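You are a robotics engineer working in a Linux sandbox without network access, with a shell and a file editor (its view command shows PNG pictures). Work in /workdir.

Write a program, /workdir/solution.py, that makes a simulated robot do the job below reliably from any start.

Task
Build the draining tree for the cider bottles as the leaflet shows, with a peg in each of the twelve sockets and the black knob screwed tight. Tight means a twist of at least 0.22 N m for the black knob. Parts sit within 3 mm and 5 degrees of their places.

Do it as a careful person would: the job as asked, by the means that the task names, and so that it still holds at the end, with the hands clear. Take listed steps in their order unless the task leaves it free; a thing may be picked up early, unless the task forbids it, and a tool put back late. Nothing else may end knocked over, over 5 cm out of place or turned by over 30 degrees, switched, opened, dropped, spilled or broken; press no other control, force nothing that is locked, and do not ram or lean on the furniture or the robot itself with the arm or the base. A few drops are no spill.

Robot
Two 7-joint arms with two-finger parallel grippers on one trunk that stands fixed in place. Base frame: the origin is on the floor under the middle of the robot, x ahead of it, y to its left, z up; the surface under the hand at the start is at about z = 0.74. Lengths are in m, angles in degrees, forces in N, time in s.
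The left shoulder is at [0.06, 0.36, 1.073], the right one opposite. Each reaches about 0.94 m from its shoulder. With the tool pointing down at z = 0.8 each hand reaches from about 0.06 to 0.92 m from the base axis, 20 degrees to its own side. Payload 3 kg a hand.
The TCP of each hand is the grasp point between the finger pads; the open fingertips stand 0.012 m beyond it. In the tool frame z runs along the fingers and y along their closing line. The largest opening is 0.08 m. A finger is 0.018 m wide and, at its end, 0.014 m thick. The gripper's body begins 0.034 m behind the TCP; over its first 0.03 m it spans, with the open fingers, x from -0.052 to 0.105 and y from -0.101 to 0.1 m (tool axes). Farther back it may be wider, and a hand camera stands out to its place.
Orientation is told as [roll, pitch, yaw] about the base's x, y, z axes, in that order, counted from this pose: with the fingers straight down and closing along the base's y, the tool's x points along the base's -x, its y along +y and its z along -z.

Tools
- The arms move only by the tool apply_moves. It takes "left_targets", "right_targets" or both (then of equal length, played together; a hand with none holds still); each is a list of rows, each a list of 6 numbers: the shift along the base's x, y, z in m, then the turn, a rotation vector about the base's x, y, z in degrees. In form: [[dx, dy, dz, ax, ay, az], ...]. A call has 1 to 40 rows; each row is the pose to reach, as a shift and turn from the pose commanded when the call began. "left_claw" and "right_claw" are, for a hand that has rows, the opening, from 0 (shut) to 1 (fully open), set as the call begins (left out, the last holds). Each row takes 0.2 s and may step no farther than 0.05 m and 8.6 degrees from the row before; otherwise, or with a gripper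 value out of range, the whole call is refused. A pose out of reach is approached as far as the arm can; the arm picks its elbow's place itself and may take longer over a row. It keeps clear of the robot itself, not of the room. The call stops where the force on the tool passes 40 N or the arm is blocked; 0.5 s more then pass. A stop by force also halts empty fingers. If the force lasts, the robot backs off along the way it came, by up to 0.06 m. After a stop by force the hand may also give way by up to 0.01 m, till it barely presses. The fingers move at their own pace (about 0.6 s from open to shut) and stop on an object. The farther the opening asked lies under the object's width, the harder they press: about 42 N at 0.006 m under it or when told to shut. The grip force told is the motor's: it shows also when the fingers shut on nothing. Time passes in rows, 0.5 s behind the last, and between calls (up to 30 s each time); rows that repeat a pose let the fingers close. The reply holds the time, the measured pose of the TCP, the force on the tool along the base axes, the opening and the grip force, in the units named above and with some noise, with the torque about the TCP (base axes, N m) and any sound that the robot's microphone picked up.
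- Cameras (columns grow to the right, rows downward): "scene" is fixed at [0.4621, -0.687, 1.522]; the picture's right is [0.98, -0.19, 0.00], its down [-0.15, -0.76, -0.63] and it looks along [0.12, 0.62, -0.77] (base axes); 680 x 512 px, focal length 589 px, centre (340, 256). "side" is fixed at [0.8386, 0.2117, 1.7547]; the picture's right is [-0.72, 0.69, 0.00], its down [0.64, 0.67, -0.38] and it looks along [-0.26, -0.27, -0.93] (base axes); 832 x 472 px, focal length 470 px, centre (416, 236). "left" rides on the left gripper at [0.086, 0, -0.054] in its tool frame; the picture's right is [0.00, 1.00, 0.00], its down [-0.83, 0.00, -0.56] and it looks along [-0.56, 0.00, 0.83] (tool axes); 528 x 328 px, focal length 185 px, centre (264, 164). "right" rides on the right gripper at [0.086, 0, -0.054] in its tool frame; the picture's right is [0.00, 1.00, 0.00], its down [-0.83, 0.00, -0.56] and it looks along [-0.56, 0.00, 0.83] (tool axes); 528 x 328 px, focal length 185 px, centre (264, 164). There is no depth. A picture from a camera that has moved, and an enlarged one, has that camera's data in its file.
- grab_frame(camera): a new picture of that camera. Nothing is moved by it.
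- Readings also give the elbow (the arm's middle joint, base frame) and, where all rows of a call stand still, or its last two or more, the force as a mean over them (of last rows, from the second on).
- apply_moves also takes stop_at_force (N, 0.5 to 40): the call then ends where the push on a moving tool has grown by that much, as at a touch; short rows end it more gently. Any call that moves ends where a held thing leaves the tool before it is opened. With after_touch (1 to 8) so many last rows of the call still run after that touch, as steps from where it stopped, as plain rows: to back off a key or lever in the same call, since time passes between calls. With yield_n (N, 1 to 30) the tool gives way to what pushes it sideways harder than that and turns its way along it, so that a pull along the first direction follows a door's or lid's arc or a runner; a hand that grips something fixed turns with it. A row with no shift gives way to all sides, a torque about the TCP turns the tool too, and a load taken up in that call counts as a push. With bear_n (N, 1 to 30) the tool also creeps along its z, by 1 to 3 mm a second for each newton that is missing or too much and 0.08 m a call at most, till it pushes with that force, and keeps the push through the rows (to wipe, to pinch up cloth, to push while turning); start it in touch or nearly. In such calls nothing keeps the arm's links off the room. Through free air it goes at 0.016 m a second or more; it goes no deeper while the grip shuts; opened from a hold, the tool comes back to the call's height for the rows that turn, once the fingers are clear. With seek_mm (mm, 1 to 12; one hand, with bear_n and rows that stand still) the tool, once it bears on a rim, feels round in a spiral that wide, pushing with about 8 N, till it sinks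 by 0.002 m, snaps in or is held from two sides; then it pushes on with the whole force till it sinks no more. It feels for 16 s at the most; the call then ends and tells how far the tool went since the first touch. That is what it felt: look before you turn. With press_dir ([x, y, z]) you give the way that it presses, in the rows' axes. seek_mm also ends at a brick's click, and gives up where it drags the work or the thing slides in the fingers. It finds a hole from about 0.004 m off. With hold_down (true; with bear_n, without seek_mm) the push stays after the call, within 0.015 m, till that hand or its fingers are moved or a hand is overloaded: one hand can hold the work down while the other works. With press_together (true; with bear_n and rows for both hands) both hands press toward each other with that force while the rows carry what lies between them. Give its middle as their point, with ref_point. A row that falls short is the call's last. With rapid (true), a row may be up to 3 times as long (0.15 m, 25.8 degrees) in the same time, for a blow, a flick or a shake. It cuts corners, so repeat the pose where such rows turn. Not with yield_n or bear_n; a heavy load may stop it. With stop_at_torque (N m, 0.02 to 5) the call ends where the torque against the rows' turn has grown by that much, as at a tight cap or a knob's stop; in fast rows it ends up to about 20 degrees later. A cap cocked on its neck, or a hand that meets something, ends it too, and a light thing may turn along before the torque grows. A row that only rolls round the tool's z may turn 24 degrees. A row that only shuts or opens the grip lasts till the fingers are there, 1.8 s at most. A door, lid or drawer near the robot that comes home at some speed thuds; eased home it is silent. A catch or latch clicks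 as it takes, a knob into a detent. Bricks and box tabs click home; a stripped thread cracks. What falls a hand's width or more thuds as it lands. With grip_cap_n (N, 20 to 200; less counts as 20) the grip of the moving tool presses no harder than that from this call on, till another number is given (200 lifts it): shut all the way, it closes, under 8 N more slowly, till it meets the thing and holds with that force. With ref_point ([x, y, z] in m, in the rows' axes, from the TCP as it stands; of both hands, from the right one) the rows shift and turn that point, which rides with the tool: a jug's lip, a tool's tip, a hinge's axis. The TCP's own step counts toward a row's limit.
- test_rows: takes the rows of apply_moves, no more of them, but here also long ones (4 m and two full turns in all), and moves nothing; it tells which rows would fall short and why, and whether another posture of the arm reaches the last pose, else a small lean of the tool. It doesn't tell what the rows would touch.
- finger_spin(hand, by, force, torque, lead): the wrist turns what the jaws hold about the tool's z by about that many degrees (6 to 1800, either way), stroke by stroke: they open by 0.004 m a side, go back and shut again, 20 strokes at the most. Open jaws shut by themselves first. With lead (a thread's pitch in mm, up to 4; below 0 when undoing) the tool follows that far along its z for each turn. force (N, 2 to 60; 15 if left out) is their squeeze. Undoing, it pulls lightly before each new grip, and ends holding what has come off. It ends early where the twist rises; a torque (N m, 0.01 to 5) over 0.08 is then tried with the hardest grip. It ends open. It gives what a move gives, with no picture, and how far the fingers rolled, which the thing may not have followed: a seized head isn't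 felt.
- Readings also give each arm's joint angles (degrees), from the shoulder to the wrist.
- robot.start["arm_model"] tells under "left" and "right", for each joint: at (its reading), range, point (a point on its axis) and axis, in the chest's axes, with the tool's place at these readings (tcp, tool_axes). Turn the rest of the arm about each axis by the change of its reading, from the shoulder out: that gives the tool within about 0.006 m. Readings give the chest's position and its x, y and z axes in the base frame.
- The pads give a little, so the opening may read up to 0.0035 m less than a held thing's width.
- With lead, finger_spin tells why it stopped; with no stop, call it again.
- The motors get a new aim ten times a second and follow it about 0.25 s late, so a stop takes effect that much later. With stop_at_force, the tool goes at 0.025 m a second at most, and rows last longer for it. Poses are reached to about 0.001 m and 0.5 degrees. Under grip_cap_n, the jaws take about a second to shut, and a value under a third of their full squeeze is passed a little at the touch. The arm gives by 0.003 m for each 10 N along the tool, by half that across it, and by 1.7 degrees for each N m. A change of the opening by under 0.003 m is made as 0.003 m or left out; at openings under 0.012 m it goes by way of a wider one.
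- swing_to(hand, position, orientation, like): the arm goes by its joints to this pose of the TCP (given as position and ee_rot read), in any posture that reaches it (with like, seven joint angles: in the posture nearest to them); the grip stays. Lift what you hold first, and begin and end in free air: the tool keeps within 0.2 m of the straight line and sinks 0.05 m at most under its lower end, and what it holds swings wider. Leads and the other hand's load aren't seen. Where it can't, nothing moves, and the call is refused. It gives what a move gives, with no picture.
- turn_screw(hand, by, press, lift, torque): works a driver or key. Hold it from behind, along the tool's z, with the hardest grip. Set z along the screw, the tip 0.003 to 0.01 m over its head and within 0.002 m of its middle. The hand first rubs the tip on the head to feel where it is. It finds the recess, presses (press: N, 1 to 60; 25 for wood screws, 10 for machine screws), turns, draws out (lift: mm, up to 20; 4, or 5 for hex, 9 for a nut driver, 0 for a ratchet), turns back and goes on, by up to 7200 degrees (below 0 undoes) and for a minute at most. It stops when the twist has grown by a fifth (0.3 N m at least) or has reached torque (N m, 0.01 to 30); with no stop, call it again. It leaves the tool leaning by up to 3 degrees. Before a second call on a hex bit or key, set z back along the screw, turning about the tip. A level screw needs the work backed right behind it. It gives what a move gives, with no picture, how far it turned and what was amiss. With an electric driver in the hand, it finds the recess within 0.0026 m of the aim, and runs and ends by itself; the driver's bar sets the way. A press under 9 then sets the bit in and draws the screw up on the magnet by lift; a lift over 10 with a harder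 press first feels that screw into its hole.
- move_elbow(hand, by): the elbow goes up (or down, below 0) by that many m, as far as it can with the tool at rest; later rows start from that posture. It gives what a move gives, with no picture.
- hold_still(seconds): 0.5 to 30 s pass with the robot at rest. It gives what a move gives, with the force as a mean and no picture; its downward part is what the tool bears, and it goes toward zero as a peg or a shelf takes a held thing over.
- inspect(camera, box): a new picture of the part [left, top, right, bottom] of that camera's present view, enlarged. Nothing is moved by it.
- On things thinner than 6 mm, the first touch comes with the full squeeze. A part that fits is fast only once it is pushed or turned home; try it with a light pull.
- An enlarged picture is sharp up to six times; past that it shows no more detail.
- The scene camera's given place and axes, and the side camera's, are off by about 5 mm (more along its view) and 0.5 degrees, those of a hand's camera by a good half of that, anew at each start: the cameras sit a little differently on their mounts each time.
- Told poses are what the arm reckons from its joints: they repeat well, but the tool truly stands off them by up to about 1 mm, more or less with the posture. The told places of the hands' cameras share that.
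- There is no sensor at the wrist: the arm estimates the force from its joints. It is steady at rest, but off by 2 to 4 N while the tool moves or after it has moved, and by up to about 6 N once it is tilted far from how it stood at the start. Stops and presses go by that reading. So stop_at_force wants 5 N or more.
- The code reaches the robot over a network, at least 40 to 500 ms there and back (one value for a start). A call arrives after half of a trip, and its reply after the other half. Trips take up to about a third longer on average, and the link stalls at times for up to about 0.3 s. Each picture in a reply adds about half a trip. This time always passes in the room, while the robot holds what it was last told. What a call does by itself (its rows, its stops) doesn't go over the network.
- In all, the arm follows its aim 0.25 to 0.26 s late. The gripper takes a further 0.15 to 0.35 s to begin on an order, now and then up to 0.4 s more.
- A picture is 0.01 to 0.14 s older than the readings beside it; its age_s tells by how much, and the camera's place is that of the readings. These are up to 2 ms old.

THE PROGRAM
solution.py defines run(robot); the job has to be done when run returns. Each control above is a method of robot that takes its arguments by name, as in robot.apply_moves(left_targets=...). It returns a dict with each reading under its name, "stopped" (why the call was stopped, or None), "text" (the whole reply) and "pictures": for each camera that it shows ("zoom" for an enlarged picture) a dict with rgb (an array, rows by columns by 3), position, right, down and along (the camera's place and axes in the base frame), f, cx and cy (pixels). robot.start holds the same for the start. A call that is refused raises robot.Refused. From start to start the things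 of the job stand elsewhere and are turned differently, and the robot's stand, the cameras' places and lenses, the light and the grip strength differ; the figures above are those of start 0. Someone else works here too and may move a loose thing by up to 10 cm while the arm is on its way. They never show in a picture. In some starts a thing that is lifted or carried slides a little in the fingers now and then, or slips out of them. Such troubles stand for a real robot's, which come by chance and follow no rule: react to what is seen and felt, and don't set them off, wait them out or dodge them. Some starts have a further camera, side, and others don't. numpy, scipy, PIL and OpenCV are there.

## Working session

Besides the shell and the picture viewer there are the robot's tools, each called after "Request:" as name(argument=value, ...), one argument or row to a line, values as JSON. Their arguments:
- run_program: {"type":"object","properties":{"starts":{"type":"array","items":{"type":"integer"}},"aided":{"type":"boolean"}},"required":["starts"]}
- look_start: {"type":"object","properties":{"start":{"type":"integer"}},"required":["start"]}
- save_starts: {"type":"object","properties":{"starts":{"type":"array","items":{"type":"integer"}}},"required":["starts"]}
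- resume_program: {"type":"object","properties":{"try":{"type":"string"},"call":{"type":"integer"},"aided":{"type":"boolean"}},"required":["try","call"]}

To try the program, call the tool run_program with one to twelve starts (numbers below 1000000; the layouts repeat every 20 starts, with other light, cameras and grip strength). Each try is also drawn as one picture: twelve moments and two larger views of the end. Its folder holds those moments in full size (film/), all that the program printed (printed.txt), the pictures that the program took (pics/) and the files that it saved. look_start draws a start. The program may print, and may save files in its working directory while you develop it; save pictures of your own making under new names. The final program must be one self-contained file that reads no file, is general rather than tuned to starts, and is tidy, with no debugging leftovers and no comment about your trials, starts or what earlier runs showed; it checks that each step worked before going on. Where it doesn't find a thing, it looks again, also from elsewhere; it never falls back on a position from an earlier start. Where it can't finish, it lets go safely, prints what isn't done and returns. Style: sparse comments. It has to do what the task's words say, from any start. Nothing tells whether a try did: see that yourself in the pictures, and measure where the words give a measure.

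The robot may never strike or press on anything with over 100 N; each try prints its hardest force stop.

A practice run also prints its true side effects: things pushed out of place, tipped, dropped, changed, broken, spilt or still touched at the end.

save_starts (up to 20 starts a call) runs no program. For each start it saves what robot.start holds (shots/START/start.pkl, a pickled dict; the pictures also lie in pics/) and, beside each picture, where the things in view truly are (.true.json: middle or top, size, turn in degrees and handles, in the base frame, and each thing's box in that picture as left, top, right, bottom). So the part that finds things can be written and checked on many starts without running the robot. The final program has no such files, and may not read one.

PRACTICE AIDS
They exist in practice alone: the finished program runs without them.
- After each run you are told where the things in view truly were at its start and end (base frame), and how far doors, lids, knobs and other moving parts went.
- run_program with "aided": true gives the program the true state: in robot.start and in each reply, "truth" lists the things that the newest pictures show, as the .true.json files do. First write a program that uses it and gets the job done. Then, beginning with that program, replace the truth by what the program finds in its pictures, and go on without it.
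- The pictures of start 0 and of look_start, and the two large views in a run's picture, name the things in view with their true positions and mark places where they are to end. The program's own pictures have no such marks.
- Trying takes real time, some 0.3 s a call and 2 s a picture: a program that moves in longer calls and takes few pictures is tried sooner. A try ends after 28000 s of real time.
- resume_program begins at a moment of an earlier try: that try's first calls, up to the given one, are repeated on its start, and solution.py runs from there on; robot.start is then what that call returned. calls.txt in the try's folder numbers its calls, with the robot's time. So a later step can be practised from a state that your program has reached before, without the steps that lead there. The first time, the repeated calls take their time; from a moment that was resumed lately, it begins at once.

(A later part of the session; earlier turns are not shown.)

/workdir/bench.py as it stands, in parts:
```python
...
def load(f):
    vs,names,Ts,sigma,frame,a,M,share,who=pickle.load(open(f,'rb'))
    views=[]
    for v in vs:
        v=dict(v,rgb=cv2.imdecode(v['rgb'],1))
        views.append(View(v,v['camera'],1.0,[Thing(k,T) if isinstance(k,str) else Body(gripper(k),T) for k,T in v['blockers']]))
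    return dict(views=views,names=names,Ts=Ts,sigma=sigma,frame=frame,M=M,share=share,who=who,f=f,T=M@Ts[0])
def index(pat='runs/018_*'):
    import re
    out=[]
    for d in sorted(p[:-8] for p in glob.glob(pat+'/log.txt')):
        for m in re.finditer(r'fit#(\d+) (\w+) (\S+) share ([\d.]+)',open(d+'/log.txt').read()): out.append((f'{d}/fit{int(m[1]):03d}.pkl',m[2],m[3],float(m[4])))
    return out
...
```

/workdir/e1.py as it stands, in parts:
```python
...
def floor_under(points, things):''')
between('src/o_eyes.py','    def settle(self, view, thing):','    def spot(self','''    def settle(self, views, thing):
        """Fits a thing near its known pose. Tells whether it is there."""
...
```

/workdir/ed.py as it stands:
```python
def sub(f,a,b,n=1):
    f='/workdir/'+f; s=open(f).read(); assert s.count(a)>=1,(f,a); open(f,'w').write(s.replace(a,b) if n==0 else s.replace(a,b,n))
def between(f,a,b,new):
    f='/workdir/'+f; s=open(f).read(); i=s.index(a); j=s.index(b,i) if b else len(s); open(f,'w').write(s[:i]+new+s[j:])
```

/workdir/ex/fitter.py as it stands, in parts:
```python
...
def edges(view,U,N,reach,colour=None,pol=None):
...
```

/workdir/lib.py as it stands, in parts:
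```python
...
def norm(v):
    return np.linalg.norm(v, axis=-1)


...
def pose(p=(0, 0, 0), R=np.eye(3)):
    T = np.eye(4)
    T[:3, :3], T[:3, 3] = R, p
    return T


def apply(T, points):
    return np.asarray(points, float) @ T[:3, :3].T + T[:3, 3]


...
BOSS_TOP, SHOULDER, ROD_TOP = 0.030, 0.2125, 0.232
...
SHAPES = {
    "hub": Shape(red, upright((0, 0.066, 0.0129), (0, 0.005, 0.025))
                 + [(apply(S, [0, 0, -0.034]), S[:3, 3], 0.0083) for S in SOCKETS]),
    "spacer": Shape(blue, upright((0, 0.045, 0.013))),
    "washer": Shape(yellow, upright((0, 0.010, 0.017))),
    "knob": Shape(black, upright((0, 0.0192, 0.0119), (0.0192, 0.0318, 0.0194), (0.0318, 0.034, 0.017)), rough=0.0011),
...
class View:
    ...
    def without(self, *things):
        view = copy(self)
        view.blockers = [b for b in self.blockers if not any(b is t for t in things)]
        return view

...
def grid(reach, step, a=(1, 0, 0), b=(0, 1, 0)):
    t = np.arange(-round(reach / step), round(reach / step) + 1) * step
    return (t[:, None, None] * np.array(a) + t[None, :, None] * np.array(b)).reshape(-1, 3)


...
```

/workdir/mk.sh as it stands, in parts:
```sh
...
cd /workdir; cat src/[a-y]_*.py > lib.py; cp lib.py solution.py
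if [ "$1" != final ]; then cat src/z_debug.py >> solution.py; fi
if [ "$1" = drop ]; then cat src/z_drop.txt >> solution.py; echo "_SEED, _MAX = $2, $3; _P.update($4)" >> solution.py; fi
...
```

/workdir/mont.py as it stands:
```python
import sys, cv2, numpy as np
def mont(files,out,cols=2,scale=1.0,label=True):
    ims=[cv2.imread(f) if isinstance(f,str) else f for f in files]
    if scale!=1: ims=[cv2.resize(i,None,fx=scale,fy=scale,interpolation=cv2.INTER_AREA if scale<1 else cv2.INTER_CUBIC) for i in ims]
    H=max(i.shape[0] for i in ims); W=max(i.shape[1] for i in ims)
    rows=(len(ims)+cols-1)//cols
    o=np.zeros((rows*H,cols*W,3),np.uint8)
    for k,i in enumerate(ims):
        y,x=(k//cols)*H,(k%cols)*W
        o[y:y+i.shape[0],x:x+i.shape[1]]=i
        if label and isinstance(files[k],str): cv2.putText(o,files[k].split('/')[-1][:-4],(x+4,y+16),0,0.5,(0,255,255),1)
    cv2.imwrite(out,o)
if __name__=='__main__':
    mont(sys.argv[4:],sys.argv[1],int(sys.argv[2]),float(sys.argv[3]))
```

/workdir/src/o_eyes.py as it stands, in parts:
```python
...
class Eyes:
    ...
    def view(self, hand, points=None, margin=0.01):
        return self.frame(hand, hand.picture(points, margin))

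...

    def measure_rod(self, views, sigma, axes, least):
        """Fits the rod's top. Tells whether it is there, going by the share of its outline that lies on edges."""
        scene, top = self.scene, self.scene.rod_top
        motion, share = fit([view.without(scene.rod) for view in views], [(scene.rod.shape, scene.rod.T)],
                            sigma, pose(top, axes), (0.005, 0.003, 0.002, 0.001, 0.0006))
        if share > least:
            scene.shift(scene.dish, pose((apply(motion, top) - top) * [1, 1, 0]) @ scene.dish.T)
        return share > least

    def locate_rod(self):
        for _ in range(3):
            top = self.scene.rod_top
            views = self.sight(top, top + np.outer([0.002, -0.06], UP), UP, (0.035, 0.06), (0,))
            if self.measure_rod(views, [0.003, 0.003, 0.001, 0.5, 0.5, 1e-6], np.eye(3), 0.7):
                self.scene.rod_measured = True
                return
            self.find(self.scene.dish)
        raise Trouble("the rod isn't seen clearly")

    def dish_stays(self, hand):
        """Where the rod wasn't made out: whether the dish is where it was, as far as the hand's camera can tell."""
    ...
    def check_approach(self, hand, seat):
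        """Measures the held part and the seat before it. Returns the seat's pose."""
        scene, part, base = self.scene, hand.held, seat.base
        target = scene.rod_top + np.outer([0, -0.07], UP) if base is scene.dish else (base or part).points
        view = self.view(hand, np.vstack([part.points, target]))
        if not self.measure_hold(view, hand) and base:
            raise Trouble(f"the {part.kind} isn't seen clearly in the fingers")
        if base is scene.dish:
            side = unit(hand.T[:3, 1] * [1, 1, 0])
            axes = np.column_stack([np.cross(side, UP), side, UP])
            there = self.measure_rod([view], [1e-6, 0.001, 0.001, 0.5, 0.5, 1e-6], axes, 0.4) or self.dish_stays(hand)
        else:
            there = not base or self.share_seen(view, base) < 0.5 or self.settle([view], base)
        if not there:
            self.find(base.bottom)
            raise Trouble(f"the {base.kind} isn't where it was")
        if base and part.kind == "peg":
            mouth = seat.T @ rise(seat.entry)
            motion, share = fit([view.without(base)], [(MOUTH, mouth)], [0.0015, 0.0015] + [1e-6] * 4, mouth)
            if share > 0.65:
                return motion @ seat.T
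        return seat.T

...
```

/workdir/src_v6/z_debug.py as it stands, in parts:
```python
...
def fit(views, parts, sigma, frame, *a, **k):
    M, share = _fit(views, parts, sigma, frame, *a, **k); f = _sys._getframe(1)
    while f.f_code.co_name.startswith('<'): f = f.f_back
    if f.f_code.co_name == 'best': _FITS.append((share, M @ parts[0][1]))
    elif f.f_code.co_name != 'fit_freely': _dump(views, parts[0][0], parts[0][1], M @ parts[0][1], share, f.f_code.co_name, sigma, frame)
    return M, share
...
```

Request:
run_program(
  starts=[77,78,80,81,82,83,84,85,86,87,88,89],
)

```text
start 77: the program ran to its end; ended at 724 s after 355 calls; force stops 0; side effects: none; picture: runs/037_start77/film.png
truly, at the start (base frame, m): enamel drip dish middle [0.621, 0.055, 0.856], turned 78.0 degrees; six-socket hub middle [0.344, 0.196, 0.773], turned 44.0 degrees; tree peg middle [0.537, 0.403, 0.799], turned -88.0 degrees; tree peg middle [0.539, 0.355, 0.799], turned -88.0 degrees; tree peg middle [0.541, 0.307, 0.799], turned -88.0 degrees; tree peg middle [0.585, 0.405, 0.799], turned -88.0 degrees; tree peg middle [0.587, 0.357, 0.799], turned -88.0 degrees; tree peg middle [0.589, 0.309, 0.799], turned -88.0 degrees; six-socket hub middle [0.645, -0.311, 0.773], turned -158.0 degrees; tree peg middle [0.377, -0.095, 0.799], turned -95.0 degrees; tree peg middle [0.373, -0.143, 0.799], turned -95.0 degrees; tree peg middle [0.369, -0.191, 0.799], turned -95.0 degrees; tree peg middle [0.425, -0.099, 0.799], turned -95.0 degrees; tree peg middle [0.421, -0.147, 0.799], turned -95.0 degrees; tree peg middle [0.417, -0.195, 0.799], turned -95.0 degrees; blue spacer middle [0.415, 0.317, 0.762], turned -28.0 degrees
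truly, at the end (base frame, m): enamel drip dish middle [0.621, 0.055, 0.856], turned 78.0 degrees; six-socket hub middle [0.622, 0.054, 0.803], turned 92.0 degrees; tree peg middle [0.666, 0.083, 0.824], turned -105.0 degrees; tree peg middle [0.674, 0.056, 0.935], turned -88.0 degrees; tree peg middle [0.668, 0.03, 0.824], turned -141.0 degrees; tree peg middle [0.577, 0.027, 0.824], turned 146.0 degrees; tree peg middle [0.646, 0.101, 0.935], turned -37.0 degrees; tree peg middle [0.593, 0.099, 0.935], turned -111.0 degrees; six-socket hub middle [0.621, 0.054, 0.914], turned -118.0 degrees; tree peg middle [0.648, 0.01, 0.935], turned 174.0 degrees; tree peg middle [0.597, 0.008, 0.935], turned -110.0 degrees; tree peg middle [0.569, 0.052, 0.935], turned -113.0 degrees; tree peg middle [0.575, 0.078, 0.824], turned 81.0 degrees; tree peg middle [0.619, 0.107, 0.824], turned -21.0 degrees; tree peg middle [0.624, 0.002, 0.824], turned -124.0 degrees; blue spacer middle [0.621, 0.055, 0.858], turned -73.0 degrees

start 78: the program ran to its end; ended at 775 s after 359 calls; force stops 0; side effects: none; picture: runs/037_start78/film.png
truly, at the start (base frame, m): enamel drip dish middle [0.441, 0.065, 0.856], turned 94.0 degrees; six-socket hub middle [0.633, 0.466, 0.773], turned -127.0 degrees; tree peg middle [0.442, 0.346, 0.799], turned -102.0 degrees; tree peg middle [0.433, 0.299, 0.799], turned -102.0 degrees; tree peg middle [0.423, 0.252, 0.799], turned -102.0 degrees; tree peg middle [0.489, 0.337, 0.799], turned -102.0 degrees; tree peg middle [0.48, 0.29, 0.799], turned -102.0 degrees; tree peg middle [0.47, 0.243, 0.799], turned -102.0 degrees; six-socket hub middle [0.667, 0.005, 0.773], turned -56.0 degrees; tree peg middle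 [0.444, -0.139, 0.799], turned -81.0 degrees; tree peg middle [0.451, -0.186, 0.799], turned -81.0 degrees; tree peg middle [0.459, -0.234, 0.799], turned -81.0 degrees; tree peg middle [0.491, -0.132, 0.799], turned -81.0 degrees; tree peg middle [0.499, -0.179, 0.799], turned -81.0 degrees; tree peg middle [0.506, -0.226, 0.799], turned -81.0 degrees; blue spacer middle [0.419, 0.472, 0.762], turned 148.0 degrees
truly, at the end (base frame, m): enamel drip dish middle [0.441, 0.065, 0.856], turned 94.0 degrees; six-socket hub middle [0.442, 0.065, 0.803], turned 149.0 degrees; tree peg middle [0.389, 0.066, 0.935], turned -31.0 degrees; tree peg middle [0.468, 0.11, 0.935], turned -139.0 degrees; tree peg middle [0.467, 0.019, 0.935], turned -175.0 degrees; tree peg middle [0.488, 0.09, 0.824], turned -76.0 degrees; tree peg middle [0.441, 0.012, 0.824], turned -164.0 degrees; tree peg middle [0.395, 0.04, 0.824], turned 100.0 degrees; six-socket hub middle [0.441, 0.065, 0.914], turned -61.0 degrees; tree peg middle [0.414, 0.02, 0.935], turned -56.0 degrees; tree peg middle [0.493, 0.064, 0.935], turned -82.0 degrees; tree peg middle [0.416, 0.111, 0.935], turned -77.0 degrees; tree peg middle [0.486, 0.038, 0.824], turned -25.0 degrees; tree peg middle [0.397, 0.092, 0.824], turned 37.0 degrees; tree peg middle [0.443, 0.117, 0.824], turned -20.0 degrees; blue spacer middle [0.441, 0.064, 0.858], turned 103.0 degrees

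start 80: the program ran to its end; ended at 736 s after 349 calls; force stops 0; side effects: none; picture: runs/037_start80/film.png
truly, at the start (base frame, m): enamel drip dish middle [0.602, -0.019, 0.856], turned -72.0 degrees; six-socket hub middle [0.75, 0.197, 0.773], turned 104.0 degrees; tree peg middle [0.598, 0.29, 0.799], turned -111.0 degrees; tree peg middle [0.581, 0.245, 0.799], turned -111.0 degrees; tree peg middle [0.564, 0.201, 0.799], turned -111.0 degrees; tree peg middle [0.643, 0.273, 0.799], turned -111.0 degrees; tree peg middle [0.626, 0.228, 0.799], turned -111.0 degrees; tree peg middle [0.608, 0.183, 0.799], turned -111.0 degrees; six-socket hub middle [0.782, -0.366, 0.773], turned 152.0 degrees; tree peg middle [0.477, -0.2, 0.799], turned -96.0 degrees; tree peg middle [0.472, -0.248, 0.799], turned -96.0 degrees; tree peg middle [0.467, -0.295, 0.799], turned -96.0 degrees; tree peg middle [0.525, -0.205, 0.799], turned -96.0 degrees; tree peg middle [0.52, -0.253, 0.799], turned -96.0 degrees; tree peg middle [0.514, -0.3, 0.799], turned -96.0 degrees; blue spacer middle [0.412, 0.372, 0.762], turned 160.0 degrees
truly, at the end (base frame, m): enamel drip dish middle [0.602, -0.019, 0.856], turned -72.0 degrees; six-socket hub middle [0.602, -0.02, 0.803], turned 95.0 degrees; tree peg middle [0.555, 0.003, 0.824], turned -161.0 degrees; tree peg middle [0.646, 0.01, 0.824], turned -97.0 degrees; tree peg middle [0.559, -0.05, 0.824], turned 15.0 degrees; tree peg middle [0.549, -0.025, 0.935], turned 166.0 degrees; tree peg middle [0.623, 0.029, 0.935], turned -118.0 degrees; tree peg middle [0.598, 0.032, 0.824], turned -86.0 degrees; six-socket hub middle [0.602, -0.019, 0.914], turned -174.0 degrees; tree peg middle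 [0.571, 0.023, 0.935], turned -99.0 degrees; tree peg middle [0.581, -0.067, 0.935], turned -103.0 degrees; tree peg middle [0.654, -0.013, 0.935], turned -105.0 degrees; tree peg middle [0.632, -0.061, 0.935], turned -119.0 degrees; tree peg middle [0.606, -0.072, 0.824], turned -128.0 degrees; tree peg middle [0.65, -0.042, 0.824], turned -117.0 degrees; blue spacer middle [0.602, -0.019, 0.858], turned 130.0 degrees

start 81: the program ran to its end; ended at 791 s after 347 calls; force stops 0; side effects: none; picture: runs/037_start81/film.png
truly, at the start (base frame, m): enamel drip dish middle [0.5, 0.054, 0.856], turned -117.0 degrees; six-socket hub middle [0.703, 0.317, 0.773], turned -53.0 degrees; tree peg middle [0.532, 0.372, 0.799], turned -92.0 degrees; tree peg middle [0.531, 0.324, 0.799], turned -92.0 degrees; tree peg middle [0.529, 0.276, 0.799], turned -92.0 degrees; tree peg middle [0.58, 0.37, 0.799], turned -92.0 degrees; tree peg middle [0.579, 0.322, 0.799], turned -92.0 degrees; tree peg middle [0.577, 0.274, 0.799], turned -92.0 degrees; six-socket hub middle [0.662, -0.205, 0.773], turned -22.0 degrees; tree peg middle [0.487, -0.204, 0.799], turned -89.0 degrees; tree peg middle [0.487, -0.252, 0.799], turned -89.0 degrees; tree peg middle [0.488, -0.3, 0.799], turned -89.0 degrees; tree peg middle [0.535, -0.203, 0.799], turned -89.0 degrees; tree peg middle [0.535, -0.251, 0.799], turned -89.0 degrees; tree peg middle [0.536, -0.299, 0.799], turned -89.0 degrees; blue spacer middle [0.359, 0.238, 0.762], turned 32.0 degrees
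truly, at the end (base frame, m): enamel drip dish middle [0.5, 0.054, 0.856], turned -117.0 degrees; six-socket hub middle [0.5, 0.053, 0.803], turned -86.0 degrees; tree peg middle [0.523, 0.1, 0.935], turned -51.0 degrees; tree peg middle [0.477, 0.006, 0.935], turned -117.0 degrees; tree peg middle [0.457, 0.024, 0.824], turned 148.0 degrees; tree peg middle [0.548, 0.03, 0.824], turned -92.0 degrees; tree peg middle [0.505, 0.001, 0.824], turned -106.0 degrees; tree peg middle [0.447, 0.05, 0.935], turned 147.0 degrees; six-socket hub middle [0.5, 0.053, 0.914], turned 4.0 degrees; tree peg middle [0.529, 0.01, 0.935], turned -90.0 degrees; tree peg middle [0.47, 0.097, 0.935], turned -17.0 degrees; tree peg middle [0.544, 0.083, 0.824], turned -37.0 degrees; tree peg middle [0.497, 0.105, 0.824], turned 57.0 degrees; tree peg middle [0.552, 0.057, 0.935], turned -71.0 degrees; tree peg middle [0.453, 0.076, 0.824], turned -38.0 degrees; blue spacer middle [0.501, 0.054, 0.858], turned -14.0 degrees

start 82: the program ran to its end; ended at 759 s after 358 calls; force stops 0; side effects: none; picture: runs/037_start82/film.png
truly, at the start (base frame, m): enamel drip dish middle [0.685, -0.008, 0.856], turned 98.0 degrees; six-socket hub middle [0.828, 0.21, 0.773], turned -9.0 degrees; tree peg middle [0.629, 0.326, 0.799], turned -64.0 degrees; tree peg middle [0.65, 0.283, 0.799], turned -64.0 degrees; tree peg middle [0.671, 0.24, 0.799], turned -64.0 degrees; tree peg middle [0.672, 0.347, 0.799], turned -64.0 degrees; tree peg middle [0.693, 0.304, 0.799], turned -64.0 degrees; tree peg middle [0.714, 0.261, 0.799], turned -64.0 degrees; six-socket hub middle [0.721, -0.198, 0.773], turned 98.0 degrees; tree peg middle [0.497, -0.197, 0.799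], turned -112.0 degrees; tree peg middle [0.479, -0.241, 0.799], turned -112.0 degrees; tree peg middle [0.461, -0.286, 0.799], turned -112.0 degrees; tree peg middle [0.542, -0.215, 0.799], turned -112.0 degrees; tree peg middle [0.523, -0.259, 0.799], turned -112.0 degrees; tree peg middle [0.505, -0.304, 0.799], turned -112.0 degrees; blue spacer middle [0.641, 0.152, 0.762], turned -111.0 degrees
truly, at the end (base frame, m): enamel drip dish middle [0.685, -0.008, 0.856], turned 98.0 degrees; six-socket hub middle [0.685, -0.008, 0.914], turned -1.0 degrees; tree peg middle [0.687, 0.045, 0.824], turned 1.0 degrees; tree peg middle [0.712, 0.037, 0.935], turned -16.0 degrees; tree peg middle [0.737, -0.009, 0.935], turned -92.0 degrees; tree peg middle [0.659, 0.038, 0.935], turned 7.0 degrees; tree peg middle [0.632, -0.007, 0.935], turned -91.0 degrees; tree peg middle [0.658, -0.052, 0.935], turned -120.0 degrees; six-socket hub middle [0.686, -0.007, 0.803], turned 89.0 degrees; tree peg middle [0.732, 0.018, 0.824], turned -131.0 degrees; tree peg middle [0.639, -0.032, 0.824], turned -103.0 degrees; tree peg middle [0.71, -0.053, 0.935], turned -140.0 degrees; tree peg middle [0.641, 0.02, 0.824], turned -25.0 degrees; tree peg middle [0.684, -0.06, 0.824], turned -134.0 degrees; tree peg middle [0.731, -0.034, 0.824], turned -169.0 degrees; blue spacer middle [0.685, -0.008, 0.858], turned -112.0 degrees

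start 83: the program ran to its end; ended at 889 s after 368 calls; force stops 0; side effects: none; picture: runs/037_start83/film.png
truly, at the start (base frame, m): enamel drip dish middle [0.562, 0.131, 0.856], turned -10.0 degrees; six-socket hub middle [0.542, 0.391, 0.773], turned 77.0 degrees; tree peg middle [0.304, 0.397, 0.799], turned -75.0 degrees; tree peg middle [0.316, 0.351, 0.799], turned -75.0 degrees; tree peg middle [0.329, 0.305, 0.799], turned -75.0 degrees; tree peg middle [0.35, 0.41, 0.799], turned -75.0 degrees; tree peg middle [0.363, 0.363, 0.799], turned -75.0 degrees; tree peg middle [0.375, 0.317, 0.799], turned -75.0 degrees; six-socket hub middle [0.543, -0.308, 0.773], turned -115.0 degrees; tree peg middle [0.406, -0.044, 0.799], turned -125.0 degrees; tree peg middle [0.378, -0.084, 0.799], turned -125.0 degrees; tree peg middle [0.35, -0.123, 0.799], turned -125.0 degrees; tree peg middle [0.445, -0.072, 0.799], turned -125.0 degrees; tree peg middle [0.417, -0.111, 0.799], turned -125.0 degrees; tree peg middle [0.389, -0.15, 0.799], turned -125.0 degrees; blue spacer middle [0.694, 0.308, 0.762], turned 50.0 degrees
truly, at the end (base frame, m): enamel drip dish middle [0.562, 0.131, 0.856], turned -10.0 degrees; six-socket hub middle [0.563, 0.131, 0.803], turned 34.0 degrees; tree peg middle [0.51, 0.125, 0.935], turned -43.0 degrees; tree peg middle [0.54, 0.083, 0.935], turned -61.0 degrees; tree peg middle [0.531, 0.174, 0.935], turned -63.0 degrees; tree peg middle [0.583, 0.179, 0.935], turned -24.0 degrees; tree peg middle [0.592, 0.088, 0.935], turned 172.0 degrees; tree peg middle [0.516, 0.154, 0.824], turned -64.0 degrees; six-socket hub middle [0.562, 0.131, 0.914], turned -54.0 degrees; tree peg middle [0.559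, 0.183, 0.824], turned -19.0 degrees; tree peg middle [0.519, 0.102, 0.824], turned 148.0 degrees; tree peg middle [0.614, 0.136, 0.935], turned -71.0 degrees; tree peg middle [0.61, 0.108, 0.824], turned -62.0 degrees; tree peg middle [0.606, 0.161, 0.824], turned -79.0 degrees; tree peg middle [0.567, 0.078, 0.824], turned -134.0 degrees; blue spacer middle [0.563, 0.131, 0.858], turned 49.0 degrees
the washer has slipped out of the fingers; trying again

start 84: the program ran to its end; ended at 805 s after 356 calls; force stops 0; side effects: none; picture: runs/037_start84/film.png
truly, at the start (base frame, m): enamel drip dish middle [0.591, 0.009, 0.856], turned 117.0 degrees; six-socket hub middle [0.715, 0.313, 0.773], turned 34.0 degrees; tree peg middle [0.541, 0.356, 0.799], turned -119.0 degrees; tree peg middle [0.518, 0.314, 0.799], turned -119.0 degrees; tree peg middle [0.495, 0.272, 0.799], turned -119.0 degrees; tree peg middle [0.583, 0.333, 0.799], turned -119.0 degrees; tree peg middle [0.56, 0.291, 0.799], turned -119.0 degrees; tree peg middle [0.537, 0.249, 0.799], turned -119.0 degrees; six-socket hub middle [0.65, -0.351, 0.773], turned 133.0 degrees; tree peg middle [0.497, -0.219, 0.799], turned -103.0 degrees; tree peg middle [0.486, -0.266, 0.799], turned -103.0 degrees; tree peg middle [0.475, -0.313, 0.799], turned -103.0 degrees; tree peg middle [0.544, -0.23, 0.799], turned -103.0 degrees; tree peg middle [0.533, -0.277, 0.799], turned -103.0 degrees; tree peg middle [0.522, -0.323, 0.799], turned -103.0 degrees; blue spacer middle [0.346, 0.2, 0.762], turned 34.0 degrees
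truly, at the end (base frame, m): enamel drip dish middle [0.591, 0.009, 0.856], turned 117.0 degrees; six-socket hub middle [0.592, 0.008, 0.803], turned 29.0 degrees; tree peg middle [0.618, 0.054, 0.935], turned -85.0 degrees; tree peg middle [0.637, 0.035, 0.824], turned -108.0 degrees; tree peg middle [0.643, 0.009, 0.935], turned -139.0 degrees; tree peg middle [0.538, 0.01, 0.935], turned 161.0 degrees; tree peg middle [0.546, -0.017, 0.824], turned -163.0 degrees; tree peg middle [0.547, 0.035, 0.824], turned 153.0 degrees; six-socket hub middle [0.591, 0.009, 0.914], turned 179.0 degrees; tree peg middle [0.565, 0.055, 0.935], turned -12.0 degrees; tree peg middle [0.564, -0.036, 0.935], turned -82.0 degrees; tree peg middle [0.617, -0.037, 0.935], turned -127.0 degrees; tree peg middle [0.591, -0.044, 0.824], turned -131.0 degrees; tree peg middle [0.592, 0.061, 0.824], turned -22.0 degrees; tree peg middle [0.637, -0.019, 0.824], turned -139.0 degrees; blue spacer middle [0.591, 0.008, 0.858], turned -11.0 degrees

start 85: the program ran to its end; ended at 834 s after 348 calls; force stops 0; side effects: none; picture: runs/037_start85/film.png
truly, at the start (base frame, m): enamel drip dish middle [0.456, 0.111, 0.856], turned -150.0 degrees; six-socket hub middle [0.706, 0.115, 0.773], turned -120.0 degrees; tree peg middle [0.452, 0.424, 0.799], turned -97.0 degrees; tree peg middle [0.446, 0.376, 0.799], turned -97.0 degrees; tree peg middle [0.44, 0.328, 0.799], turned -97.0 degrees; tree peg middle [0.499, 0.418, 0.799], turned -97.0 degrees; tree peg middle [0.494, 0.37, 0.799], turned -97.0 degrees; tree peg middle [0.488, 0.323, 0.799], turned -97.0 degrees; six-socket hub middle [0.604, -0.127, 0.773], turned 15.0 degrees; tree peg middle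 [0.415, -0.096, 0.799], turned -103.0 degrees; tree peg middle [0.405, -0.142, 0.799], turned -103.0 degrees; tree peg middle [0.394, -0.189, 0.799], turned -103.0 degrees; tree peg middle [0.462, -0.106, 0.799], turned -103.0 degrees; tree peg middle [0.451, -0.153, 0.799], turned -103.0 degrees; tree peg middle [0.441, -0.2, 0.799], turned -103.0 degrees; blue spacer middle [0.557, 0.305, 0.762], turned -151.0 degrees
truly, at the end (base frame, m): enamel drip dish middle [0.456, 0.111, 0.856], turned -150.0 degrees; six-socket hub middle [0.457, 0.111, 0.803], turned -150.0 degrees; tree peg middle [0.431, 0.157, 0.935], turned -139.0 degrees; tree peg middle [0.404, 0.112, 0.935], turned -113.0 degrees; tree peg middle [0.509, 0.112, 0.935], turned -114.0 degrees; tree peg middle [0.502, 0.085, 0.824], turned -122.0 degrees; tree peg middle [0.457, 0.059, 0.824], turned -137.0 degrees; tree peg middle [0.411, 0.086, 0.824], turned -130.0 degrees; six-socket hub middle [0.456, 0.112, 0.914], turned 0.0 degrees; tree peg middle [0.483, 0.157, 0.935], turned -62.0 degrees; tree peg middle [0.43, 0.067, 0.935], turned -124.0 degrees; tree peg middle [0.482, 0.066, 0.935], turned -143.0 degrees; tree peg middle [0.411, 0.137, 0.824], turned 12.0 degrees; tree peg middle [0.457, 0.164, 0.824], turned -70.0 degrees; tree peg middle [0.502, 0.137, 0.824], turned -13.0 degrees; blue spacer middle [0.456, 0.112, 0.858], turned -166.0 degrees

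start 86: the program ran to its end; ended at 774 s after 358 calls; force stops 0; side effects: none; picture: runs/037_start86/film.png
truly, at the start (base frame, m): enamel drip dish middle [0.401, 0.078, 0.856], turned -91.0 degrees; six-socket hub middle [0.55, 0.385, 0.773], turned 43.0 degrees; tree peg middle [0.393, 0.433, 0.799], turned -101.0 degrees; tree peg middle [0.384, 0.386, 0.799], turned -101.0 degrees; tree peg middle [0.374, 0.338, 0.799], turned -101.0 degrees; tree peg middle [0.44, 0.423, 0.799], turned -101.0 degrees; tree peg middle [0.431, 0.376, 0.799], turned -101.0 degrees; tree peg middle [0.421, 0.329, 0.799], turned -101.0 degrees; six-socket hub middle [0.608, -0.001, 0.773], turned -71.0 degrees; tree peg middle [0.358, -0.095, 0.799], turned -93.0 degrees; tree peg middle [0.356, -0.143, 0.799], turned -93.0 degrees; tree peg middle [0.353, -0.191, 0.799], turned -93.0 degrees; tree peg middle [0.406, -0.097, 0.799], turned -93.0 degrees; tree peg middle [0.404, -0.145, 0.799], turned -93.0 degrees; tree peg middle [0.401, -0.193, 0.799], turned -93.0 degrees; blue spacer middle [0.374, 0.233, 0.762], turned -134.0 degrees
truly, at the end (base frame, m): enamel drip dish middle [0.401, 0.078, 0.856], turned -91.0 degrees; six-socket hub middle [0.401, 0.078, 0.914], turned -1.0 degrees; tree peg middle [0.375, 0.124, 0.935], turned -149.0 degrees; tree peg middle [0.374, 0.033, 0.935], turned -141.0 degrees; tree peg middle [0.348, 0.079, 0.935], turned -137.0 degrees; tree peg middle [0.356, 0.052, 0.824], turned 137.0 degrees; tree peg middle [0.426, 0.033, 0.935], turned -113.0 degrees; tree peg middle [0.447, 0.103, 0.824], turned -155.0 degrees; six-socket hub middle [0.402, 0.078, 0.803], turned -31.0 degrees; tree peg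 middle [0.401, 0.026, 0.824], turned 155.0 degrees; tree peg middle [0.453, 0.077, 0.935], turned -7.0 degrees; tree peg middle [0.427, 0.123, 0.935], turned 13.0 degrees; tree peg middle [0.446, 0.05, 0.824], turned -140.0 degrees; tree peg middle [0.403, 0.13, 0.824], turned 10.0 degrees; tree peg middle [0.356, 0.105, 0.824], turned -145.0 degrees; blue spacer middle [0.401, 0.078, 0.858], turned -178.0 degrees

start 87: the program ran to its end; ended at 807 s after 384 calls; force stops 0; side effects: none; picture: runs/037_start87/film.png
truly, at the start (base frame, m): enamel drip dish middle [0.536, -0.038, 0.856], turned -68.0 degrees; six-socket hub middle [0.328, 0.173, 0.773], turned 84.0 degrees; tree peg middle [0.411, 0.255, 0.799], turned -90.0 degrees; tree peg middle [0.411, 0.207, 0.799], turned -90.0 degrees; tree peg middle [0.411, 0.159, 0.799], turned -90.0 degrees; tree peg middle [0.459, 0.255, 0.799], turned -90.0 degrees; tree peg middle [0.459, 0.207, 0.799], turned -90.0 degrees; tree peg middle [0.459, 0.159, 0.799], turned -90.0 degrees; six-socket hub middle [0.559, -0.302, 0.773], turned 51.0 degrees; tree peg middle [0.391, -0.227, 0.799], turned -84.0 degrees; tree peg middle [0.396, -0.275, 0.799], turned -84.0 degrees; tree peg middle [0.402, -0.323, 0.799], turned -84.0 degrees; tree peg middle [0.439, -0.222, 0.799], turned -84.0 degrees; tree peg middle [0.444, -0.27, 0.799], turned -84.0 degrees; tree peg middle [0.449, -0.317, 0.799], turned -84.0 degrees; blue spacer middle [0.647, 0.153, 0.762], turned 173.0 degrees
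truly, at the end (base frame, m): enamel drip dish middle [0.536, -0.038, 0.856], turned -68.0 degrees; six-socket hub middle [0.536, -0.038, 0.914], turned 57.0 degrees; tree peg middle [0.49, -0.062, 0.824], turned 105.0 degrees; tree peg middle [0.512, 0.008, 0.935], turned -117.0 degrees; tree peg middle [0.56, -0.085, 0.935], turned -130.0 degrees; tree peg middle [0.534, -0.09, 0.824], turned 127.0 degrees; tree peg middle [0.539, 0.014, 0.824], turned -55.0 degrees; tree peg middle [0.581, -0.067, 0.824], turned -164.0 degrees; six-socket hub middle [0.537, -0.038, 0.803], turned 27.0 degrees; tree peg middle [0.588, -0.04, 0.935], turned -52.0 degrees; tree peg middle [0.508, -0.082, 0.935], turned -56.0 degrees; tree peg middle [0.483, -0.035, 0.935], turned -163.0 degrees; tree peg middle [0.493, -0.009, 0.824], turned 39.0 degrees; tree peg middle [0.564, 0.006, 0.935], turned -40.0 degrees; tree peg middle [0.583, -0.014, 0.824], turned -153.0 degrees; blue spacer middle [0.536, -0.037, 0.858], turned 158.0 degrees

start 88: the program ran to its end; ended at 747 s after 353 calls; force stops 0; side effects: none; picture: runs/037_start88/film.png
truly, at the start (base frame, m): enamel drip dish middle [0.54, 0.088, 0.856], turned -96.0 degrees; six-socket hub middle [0.735, 0.121, 0.773], turned -39.0 degrees; tree peg middle [0.42, 0.402, 0.799], turned -57.0 degrees; tree peg middle [0.447, 0.362, 0.799], turned -57.0 degrees; tree peg middle [0.473, 0.322, 0.799], turned -57.0 degrees; tree peg middle [0.46, 0.429, 0.799], turned -57.0 degrees; tree peg middle [0.487, 0.389, 0.799], turned -57.0 degrees; tree peg middle [0.513, 0.349, 0.799], turned -57.0 degrees; six-socket hub middle [0.662, -0.161, 0.773], turned 65.0 degrees; tree peg middle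 [0.466, -0.114, 0.799], turned -58.0 degrees; tree peg middle [0.492, -0.155, 0.799], turned -58.0 degrees; tree peg middle [0.517, -0.196, 0.799], turned -58.0 degrees; tree peg middle [0.507, -0.089, 0.799], turned -58.0 degrees; tree peg middle [0.533, -0.13, 0.799], turned -58.0 degrees; tree peg middle [0.558, -0.17, 0.799], turned -58.0 degrees; blue spacer middle [0.591, 0.297, 0.762], turned 45.0 degrees
truly, at the end (base frame, m): enamel drip dish middle [0.54, 0.088, 0.856], turned -96.0 degrees; six-socket hub middle [0.541, 0.088, 0.803], turned -90.0 degrees; tree peg middle [0.487, 0.089, 0.935], turned -90.0 degrees; tree peg middle [0.513, 0.043, 0.935], turned -86.0 degrees; tree peg middle [0.592, 0.089, 0.935], turned -49.0 degrees; tree peg middle [0.566, 0.043, 0.935], turned -60.0 degrees; tree peg middle [0.541, 0.035, 0.824], turned -110.0 degrees; tree peg middle [0.586, 0.061, 0.824], turned -10.0 degrees; six-socket hub middle [0.54, 0.088, 0.914], turned 120.0 degrees; tree peg middle [0.566, 0.134, 0.935], turned 24.0 degrees; tree peg middle [0.495, 0.114, 0.824], turned -23.0 degrees; tree peg middle [0.541, 0.14, 0.824], turned 1.0 degrees; tree peg middle [0.514, 0.134, 0.935], turned -11.0 degrees; tree peg middle [0.495, 0.062, 0.824], turned -162.0 degrees; tree peg middle [0.586, 0.115, 0.824], turned 10.0 degrees; blue spacer middle [0.54, 0.088, 0.858], turned 30.0 degrees

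start 89: the program ran to its end; ended at 768 s after 355 calls; force stops 0; side effects: none; picture: runs/037_start89/film.png
truly, at the start (base frame, m): enamel drip dish middle [0.469, 0.108, 0.856], turned -3.0 degrees; six-socket hub middle [0.718, 0.279, 0.773], turned 106.0 degrees; tree peg middle [0.448, 0.37, 0.799], turned -62.0 degrees; tree peg middle [0.47, 0.327, 0.799], turned -62.0 degrees; tree peg middle [0.493, 0.285, 0.799], turned -62.0 degrees; tree peg middle [0.49, 0.392, 0.799], turned -62.0 degrees; tree peg middle [0.513, 0.35, 0.799], turned -62.0 degrees; tree peg middle [0.535, 0.307, 0.799], turned -62.0 degrees; six-socket hub middle [0.702, 0.132, 0.773], turned -69.0 degrees; tree peg middle [0.435, -0.076, 0.799], turned -72.0 degrees; tree peg middle [0.45, -0.122, 0.799], turned -72.0 degrees; tree peg middle [0.465, -0.167, 0.799], turned -72.0 degrees; tree peg middle [0.48, -0.061, 0.799], turned -72.0 degrees; tree peg middle [0.496, -0.107, 0.799], turned -72.0 degrees; tree peg middle [0.511, -0.152, 0.799], turned -72.0 degrees; blue spacer middle [0.554, 0.495, 0.762], turned 1.0 degrees
truly, at the end (base frame, m): enamel drip dish middle [0.469, 0.108, 0.856], turned -3.0 degrees; six-socket hub middle [0.47, 0.108, 0.803], turned 91.0 degrees; tree peg middle [0.416, 0.107, 0.935], turned 3.0 degrees; tree peg middle [0.444, 0.062, 0.935], turned -171.0 degrees; tree peg middle [0.425, 0.081, 0.824], turned -39.0 degrees; tree peg middle [0.471, 0.056, 0.824], turned -109.0 degrees; tree peg middle [0.515, 0.135, 0.824], turned -36.0 degrees; tree peg middle [0.521, 0.109, 0.935], turned -104.0 degrees; six-socket hub middle [0.469, 0.108, 0.914], turned -119.0 degrees; tree peg middle [0.494, 0.154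, 0.935], turned -37.0 degrees; tree peg middle [0.441, 0.153, 0.935], turned 55.0 degrees; tree peg middle [0.424, 0.134, 0.824], turned 40.0 degrees; tree peg middle [0.496, 0.063, 0.935], turned -23.0 degrees; tree peg middle [0.515, 0.083, 0.824], turned -9.0 degrees; tree peg middle [0.469, 0.161, 0.824], turned -40.0 degrees; blue spacer middle [0.468, 0.108, 0.858], turned -14.0 degrees
```

```bash
cd /workdir; cp -r src src_v7; cat > chk.sh <<'E'
#!/bin/bash
# chk.sh NNN
cd /workdir; for d in runs/$1_*; do echo "== $d $(grep -h finger_spin $d/log.txt | tail -1 | grep -c 'torque asked') stops $(grep -c 'apply_moves stopped' $d/log.txt)"; grep -hE 'DROP|\] recover|plan ASKEW|TROUBLE|NONE|set_down|SLID|MOVED|CRASH|blocked|swing_to stopped|find |again' $d/log.txt | cut -c1-140; done
python3 mont.py v/end.png 4 0.6 $(for d in runs/$1_*; do ls $d/pics/*.png | tail -1; done)
E
chmod +x chk.sh; ./chk.sh 037
```

```text
== runs/037_start77 1 stops 15
== runs/037_start78 1 stops 15
[45|30] find dish cpu 0.5
== runs/037_start80 1 stops 15
== runs/037_start81 1 stops 15
== runs/037_start82 1 stops 15
== runs/037_start83 1 stops 15
[381|196]   left swing_to stopped (left hand): the held thing left the tool; the commanded pose is no ['heard: thud'] p[ 655.6 -176.3  913.7
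[384|197] bring: TROUBLE the washer has slipped out of the fingers
[413|213] recover washer found L0 at[ 654.9 -181.6  745. ] cpu 5.2
[468|242] SLID knob [-0.6  0.   3.8] [-0.   0.5  0. ] n9 0.75 0.90 0.90 0.70 0.64 0.54 0.47 0.43 0.50
== runs/037_start84 1 stops 15
== runs/037_start85 1 stops 15
== runs/037_start86 1 stops 15
== runs/037_start87 1 stops 16
[377|220] plan NONE to dish cpu 0.8
== runs/037_start88 1 stops 15
== runs/037_start89 1 stops 15
```

View /workdir/v/end.png

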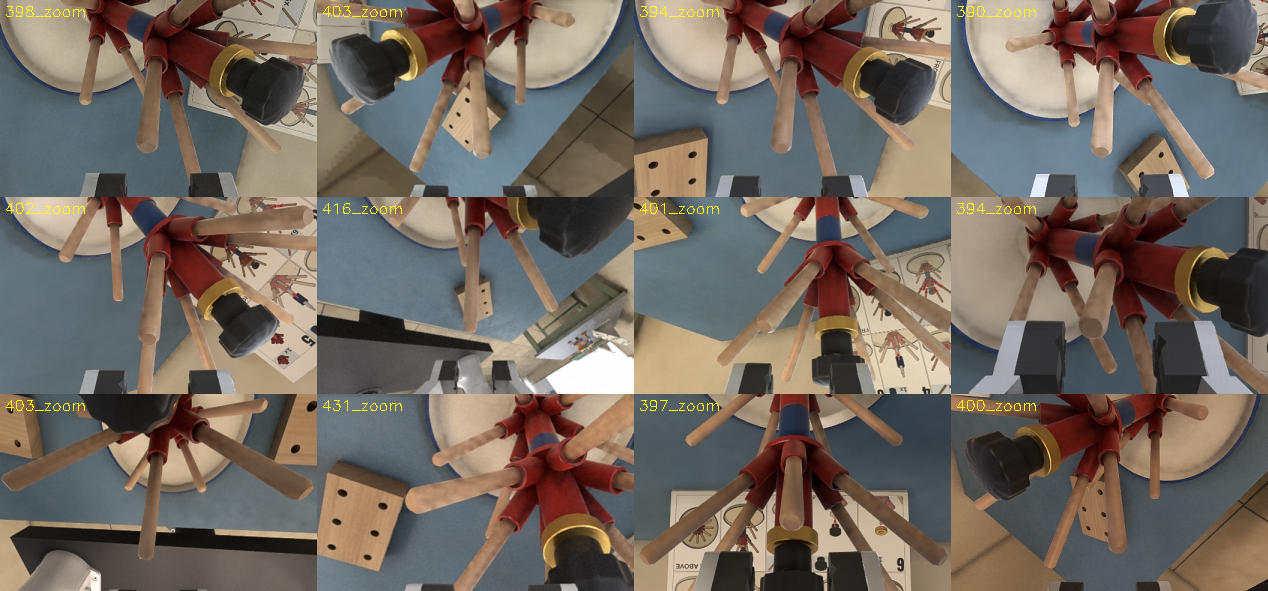

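```bash
cd /workdir && grep -B3 -A3 "find dish" runs/037_start78/log.txt | cut -c1-150; grep -h "measure_rod" runs/037_start78/log.txt | cut -c1-100;  python3 mont.py v/a.png 1 0.9 runs/037_start78/fit011.jpg runs/037_start78/fit013.jpg
```

```text
[11|20] survey (array([ 0.3, -0.5]), array([1. , 0.7])) leaflet[774. 128.] dish[438.6  59.8] rod[438.6  59.8] boss[438.6  59.8] block[455.2 290.9] blo
[37|25]   fit#11 measure_rod rod share 0.58 d[ 2.9  0.9 -0.3] r[-0.2 -0.1  0. ] at[441.5  60.7 739.7] L0
[45|30]   fit#12 settle dish share 1.00 d[ 0.4  0.7 -0. ] r[-0. -0. -0.] at[439.3  60.7 740. ] L0
[45|30] find dish cpu 0.5
[53|34]   fit#13 measure_rod rod share 0.94 d[ 1.5  1.6 -0.4] r[-0.5 -0.1 -0. ] at[440.8  62.3 739.6] L0
[53|34] plan hub to dish left cost 5.11 tilt 55 lean 55 h 58 w 26 at[632.4 461.9 740. ] q[ -26.   26.    3.  117.   66.   62. -138.] cpu 2.7
[64|40]   fit#14 settle hub share 0.97 d[0.3 1.1 0. ] r[0.  0.  2.9] at[633.2 465.8 740. ] L0
[37|25]   fit#11 measure_rod rod share 0.58 d[ 2.9  0.9 -0.3] r[-0.2 -0.1  0. ] at[441.5  60.7 739.7
[53|34]   fit#13 measure_rod rod share 0.94 d[ 1.5  1.6 -0.4] r[-0.5 -0.1 -0. ] at[440.8  62.3 739.6
[75|46]   fit#16 measure_rod rod share 0.78 d[ 0.3 -0.6 -0.4] r[ 0.  0. -0.] at[440.7  63.7 739.6] L
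[305|181]   fit#57 measure_rod rod share 0.83 d[-0.2  1.2 -0.6] r[ 0.2  0.  -0. ] at[440.6  64.7 739
[335|198]   fit#62 measure_rod rod share 0.50 d[-1.1  0.7  0. ] r[ 0.1  0.2 -0. ] at[439.6  64.6 740
[373|217]   fit#67 measure_rod rod share 0.84 d[-0.5  1.6 -0.3] r[0.1 0.  0. ] at[439.9  65.8 739.7]
[399|235]   fit#71 measure_rod rod share 0.70 d[ 0.3 -0.9  0.2] r[ 0. -0.  0.] at[440.3  64.4 740.2]
```

View /workdir/v/a.png

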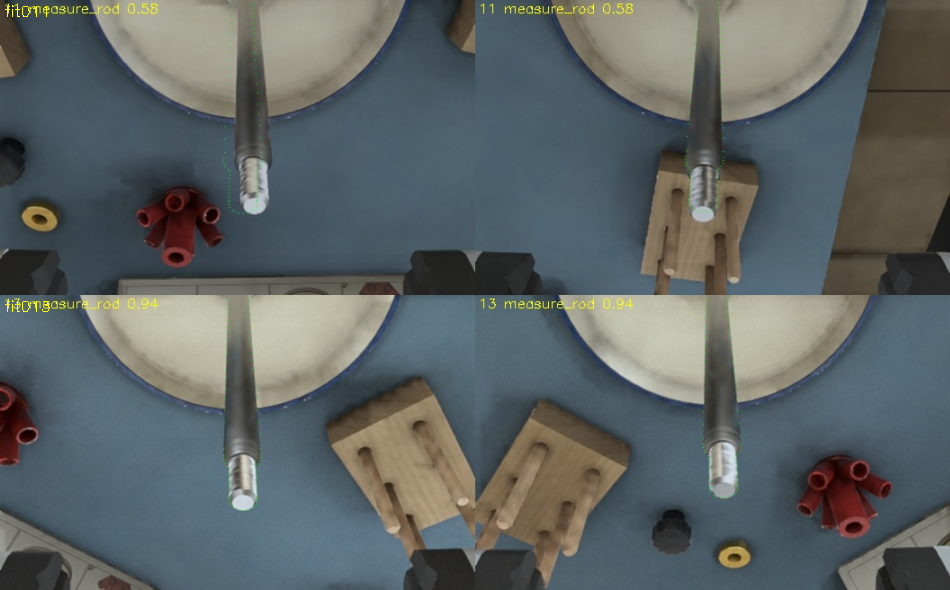

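```bash
cd /workdir && python3 - <<'E'
from ed import *
between('src/o_eyes.py','    def measure_rod(','    def locate_rod(','''    def measure_rod(self, views, starts, sigma, axes, least):
        """Fits the rod's top from each of the starts. Tells whether enough of its outline lies on edges."""
        scene, top, fits = self.scene, self.scene.rod_top, []
        views = [view.without(scene.rod) for view in views]
        for start in starts:
            motion, share = fit(views, [(scene.rod.shape, pose(start) @ scene.rod.T)], sigma, pose(top + start, axes),
                                (0.005, 0.003, 0.002, 0.001, 0.0006))
            fits.append((share, apply(motion, top + start) - top))
        share, shift = max(fits, key=lambda f: f[0])
        if share > least:
            scene.shift(scene.dish, pose(shift * [1, 1, 0]) @ scene.dish.T)
        return share > least

''')
sub('src/o_eyes.py','''self.measure_rod(views, [0.003, 0.003, 0.001, 0.5, 0.5, 1e-6], np.eye(3), 0.7)''','''self.measure_rod(views, grid(0.004, 0.004), [0.003, 0.003, 0.001, 0.5, 0.5, 1e-6], np.eye(3), 0.75)''')
sub('src/o_eyes.py','''            there = self.measure_rod([view], [1e-6, 0.001, 0.001, 0.5, 0.5, 1e-6], axes, 0.4) or self.dish_stays(hand)
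''','''            sigma = [1e-6, 0.001, 0.001, 0.5, 0.5, 1e-6]
            there = self.measure_rod([view], np.zeros((1, 3)), sigma, axes, 0.4) or self.dish_stays(hand)
''')
sub('src/z_debug.py','''    elif f.f_code.co_name != 'fit_freely': _dump''','''    elif f.f_code.co_name == 'measure_rod' and len(views) == 2 and f.f_locals['start'].any(): pass
    elif f.f_code.co_name != 'fit_freely': _dump''')
E
./mk.sh; python3 - <<'E'
from bench import *
R=[]
for f,who,n,s in index('runs/026_*')+index('runs/027_*')+index('runs/03*'):
    if who!='measure_rod': continue
    try: d=load(f)
    except Exception: continue
    if len(d['views'])<2: continue
    T=d['Ts'][0]; top=apply(T,[0,0,ROD_TOP]); F=[]
    for st in grid(0.004,0.004):
        M,sh=fit(d['views'],[(SHAPES['rod'],pose(st)@T)],[0.003,0.003,0.001,0.5,0.5,1e-6],pose(top+st),(0.005,0.003,0.002,0.001,0.0006)); F.append((sh,apply(M,top+st)))
    sh,p=max(F,key=lambda f:f[0]); R.append((sh,s,norm((p-apply(d['M'],top))[:2])*1000,f))
R.sort()
for r in R[:12]: print('%.2f was %.2f moved %.1f'%r[:3],r[3])
print(len(R),np.percentile([r[2] for r in R if r[1]>0.8],[50,90,100]))
E
```

```text
0.24 was 0.19 moved 3.0 runs/030_start59/fit011.pkl
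0.42 was 0.37 moved 0.1 runs/027_start14/fit011.pkl
0.45 was 0.32 moved 7.1 runs/036_start15/fit032.pkl
0.46 was 0.34 moved 6.2 runs/026_start52/fit011.pkl
0.55 was 0.40 moved 7.0 runs/036_start15/fit016.pkl
0.59 was 0.49 moved 2.1 runs/036_start15/fit022.pkl
0.62 was 0.57 moved 0.2 runs/036_start15/fit011.pkl
0.87 was 0.87 moved 0.0 runs/027_start18/fit066.pkl
0.90 was 0.87 moved 0.0 runs/036_start6/fit064.pkl
0.90 was 0.90 moved 0.0 runs/037_start77/fit011.pkl
0.90 was 0.92 moved 0.0 runs/036_start2/fit104.pkl
0.91 was 0.88 moved 0.0 runs/037_start83/fit064.pkl
125 [0.01 0.02 0.06]
```

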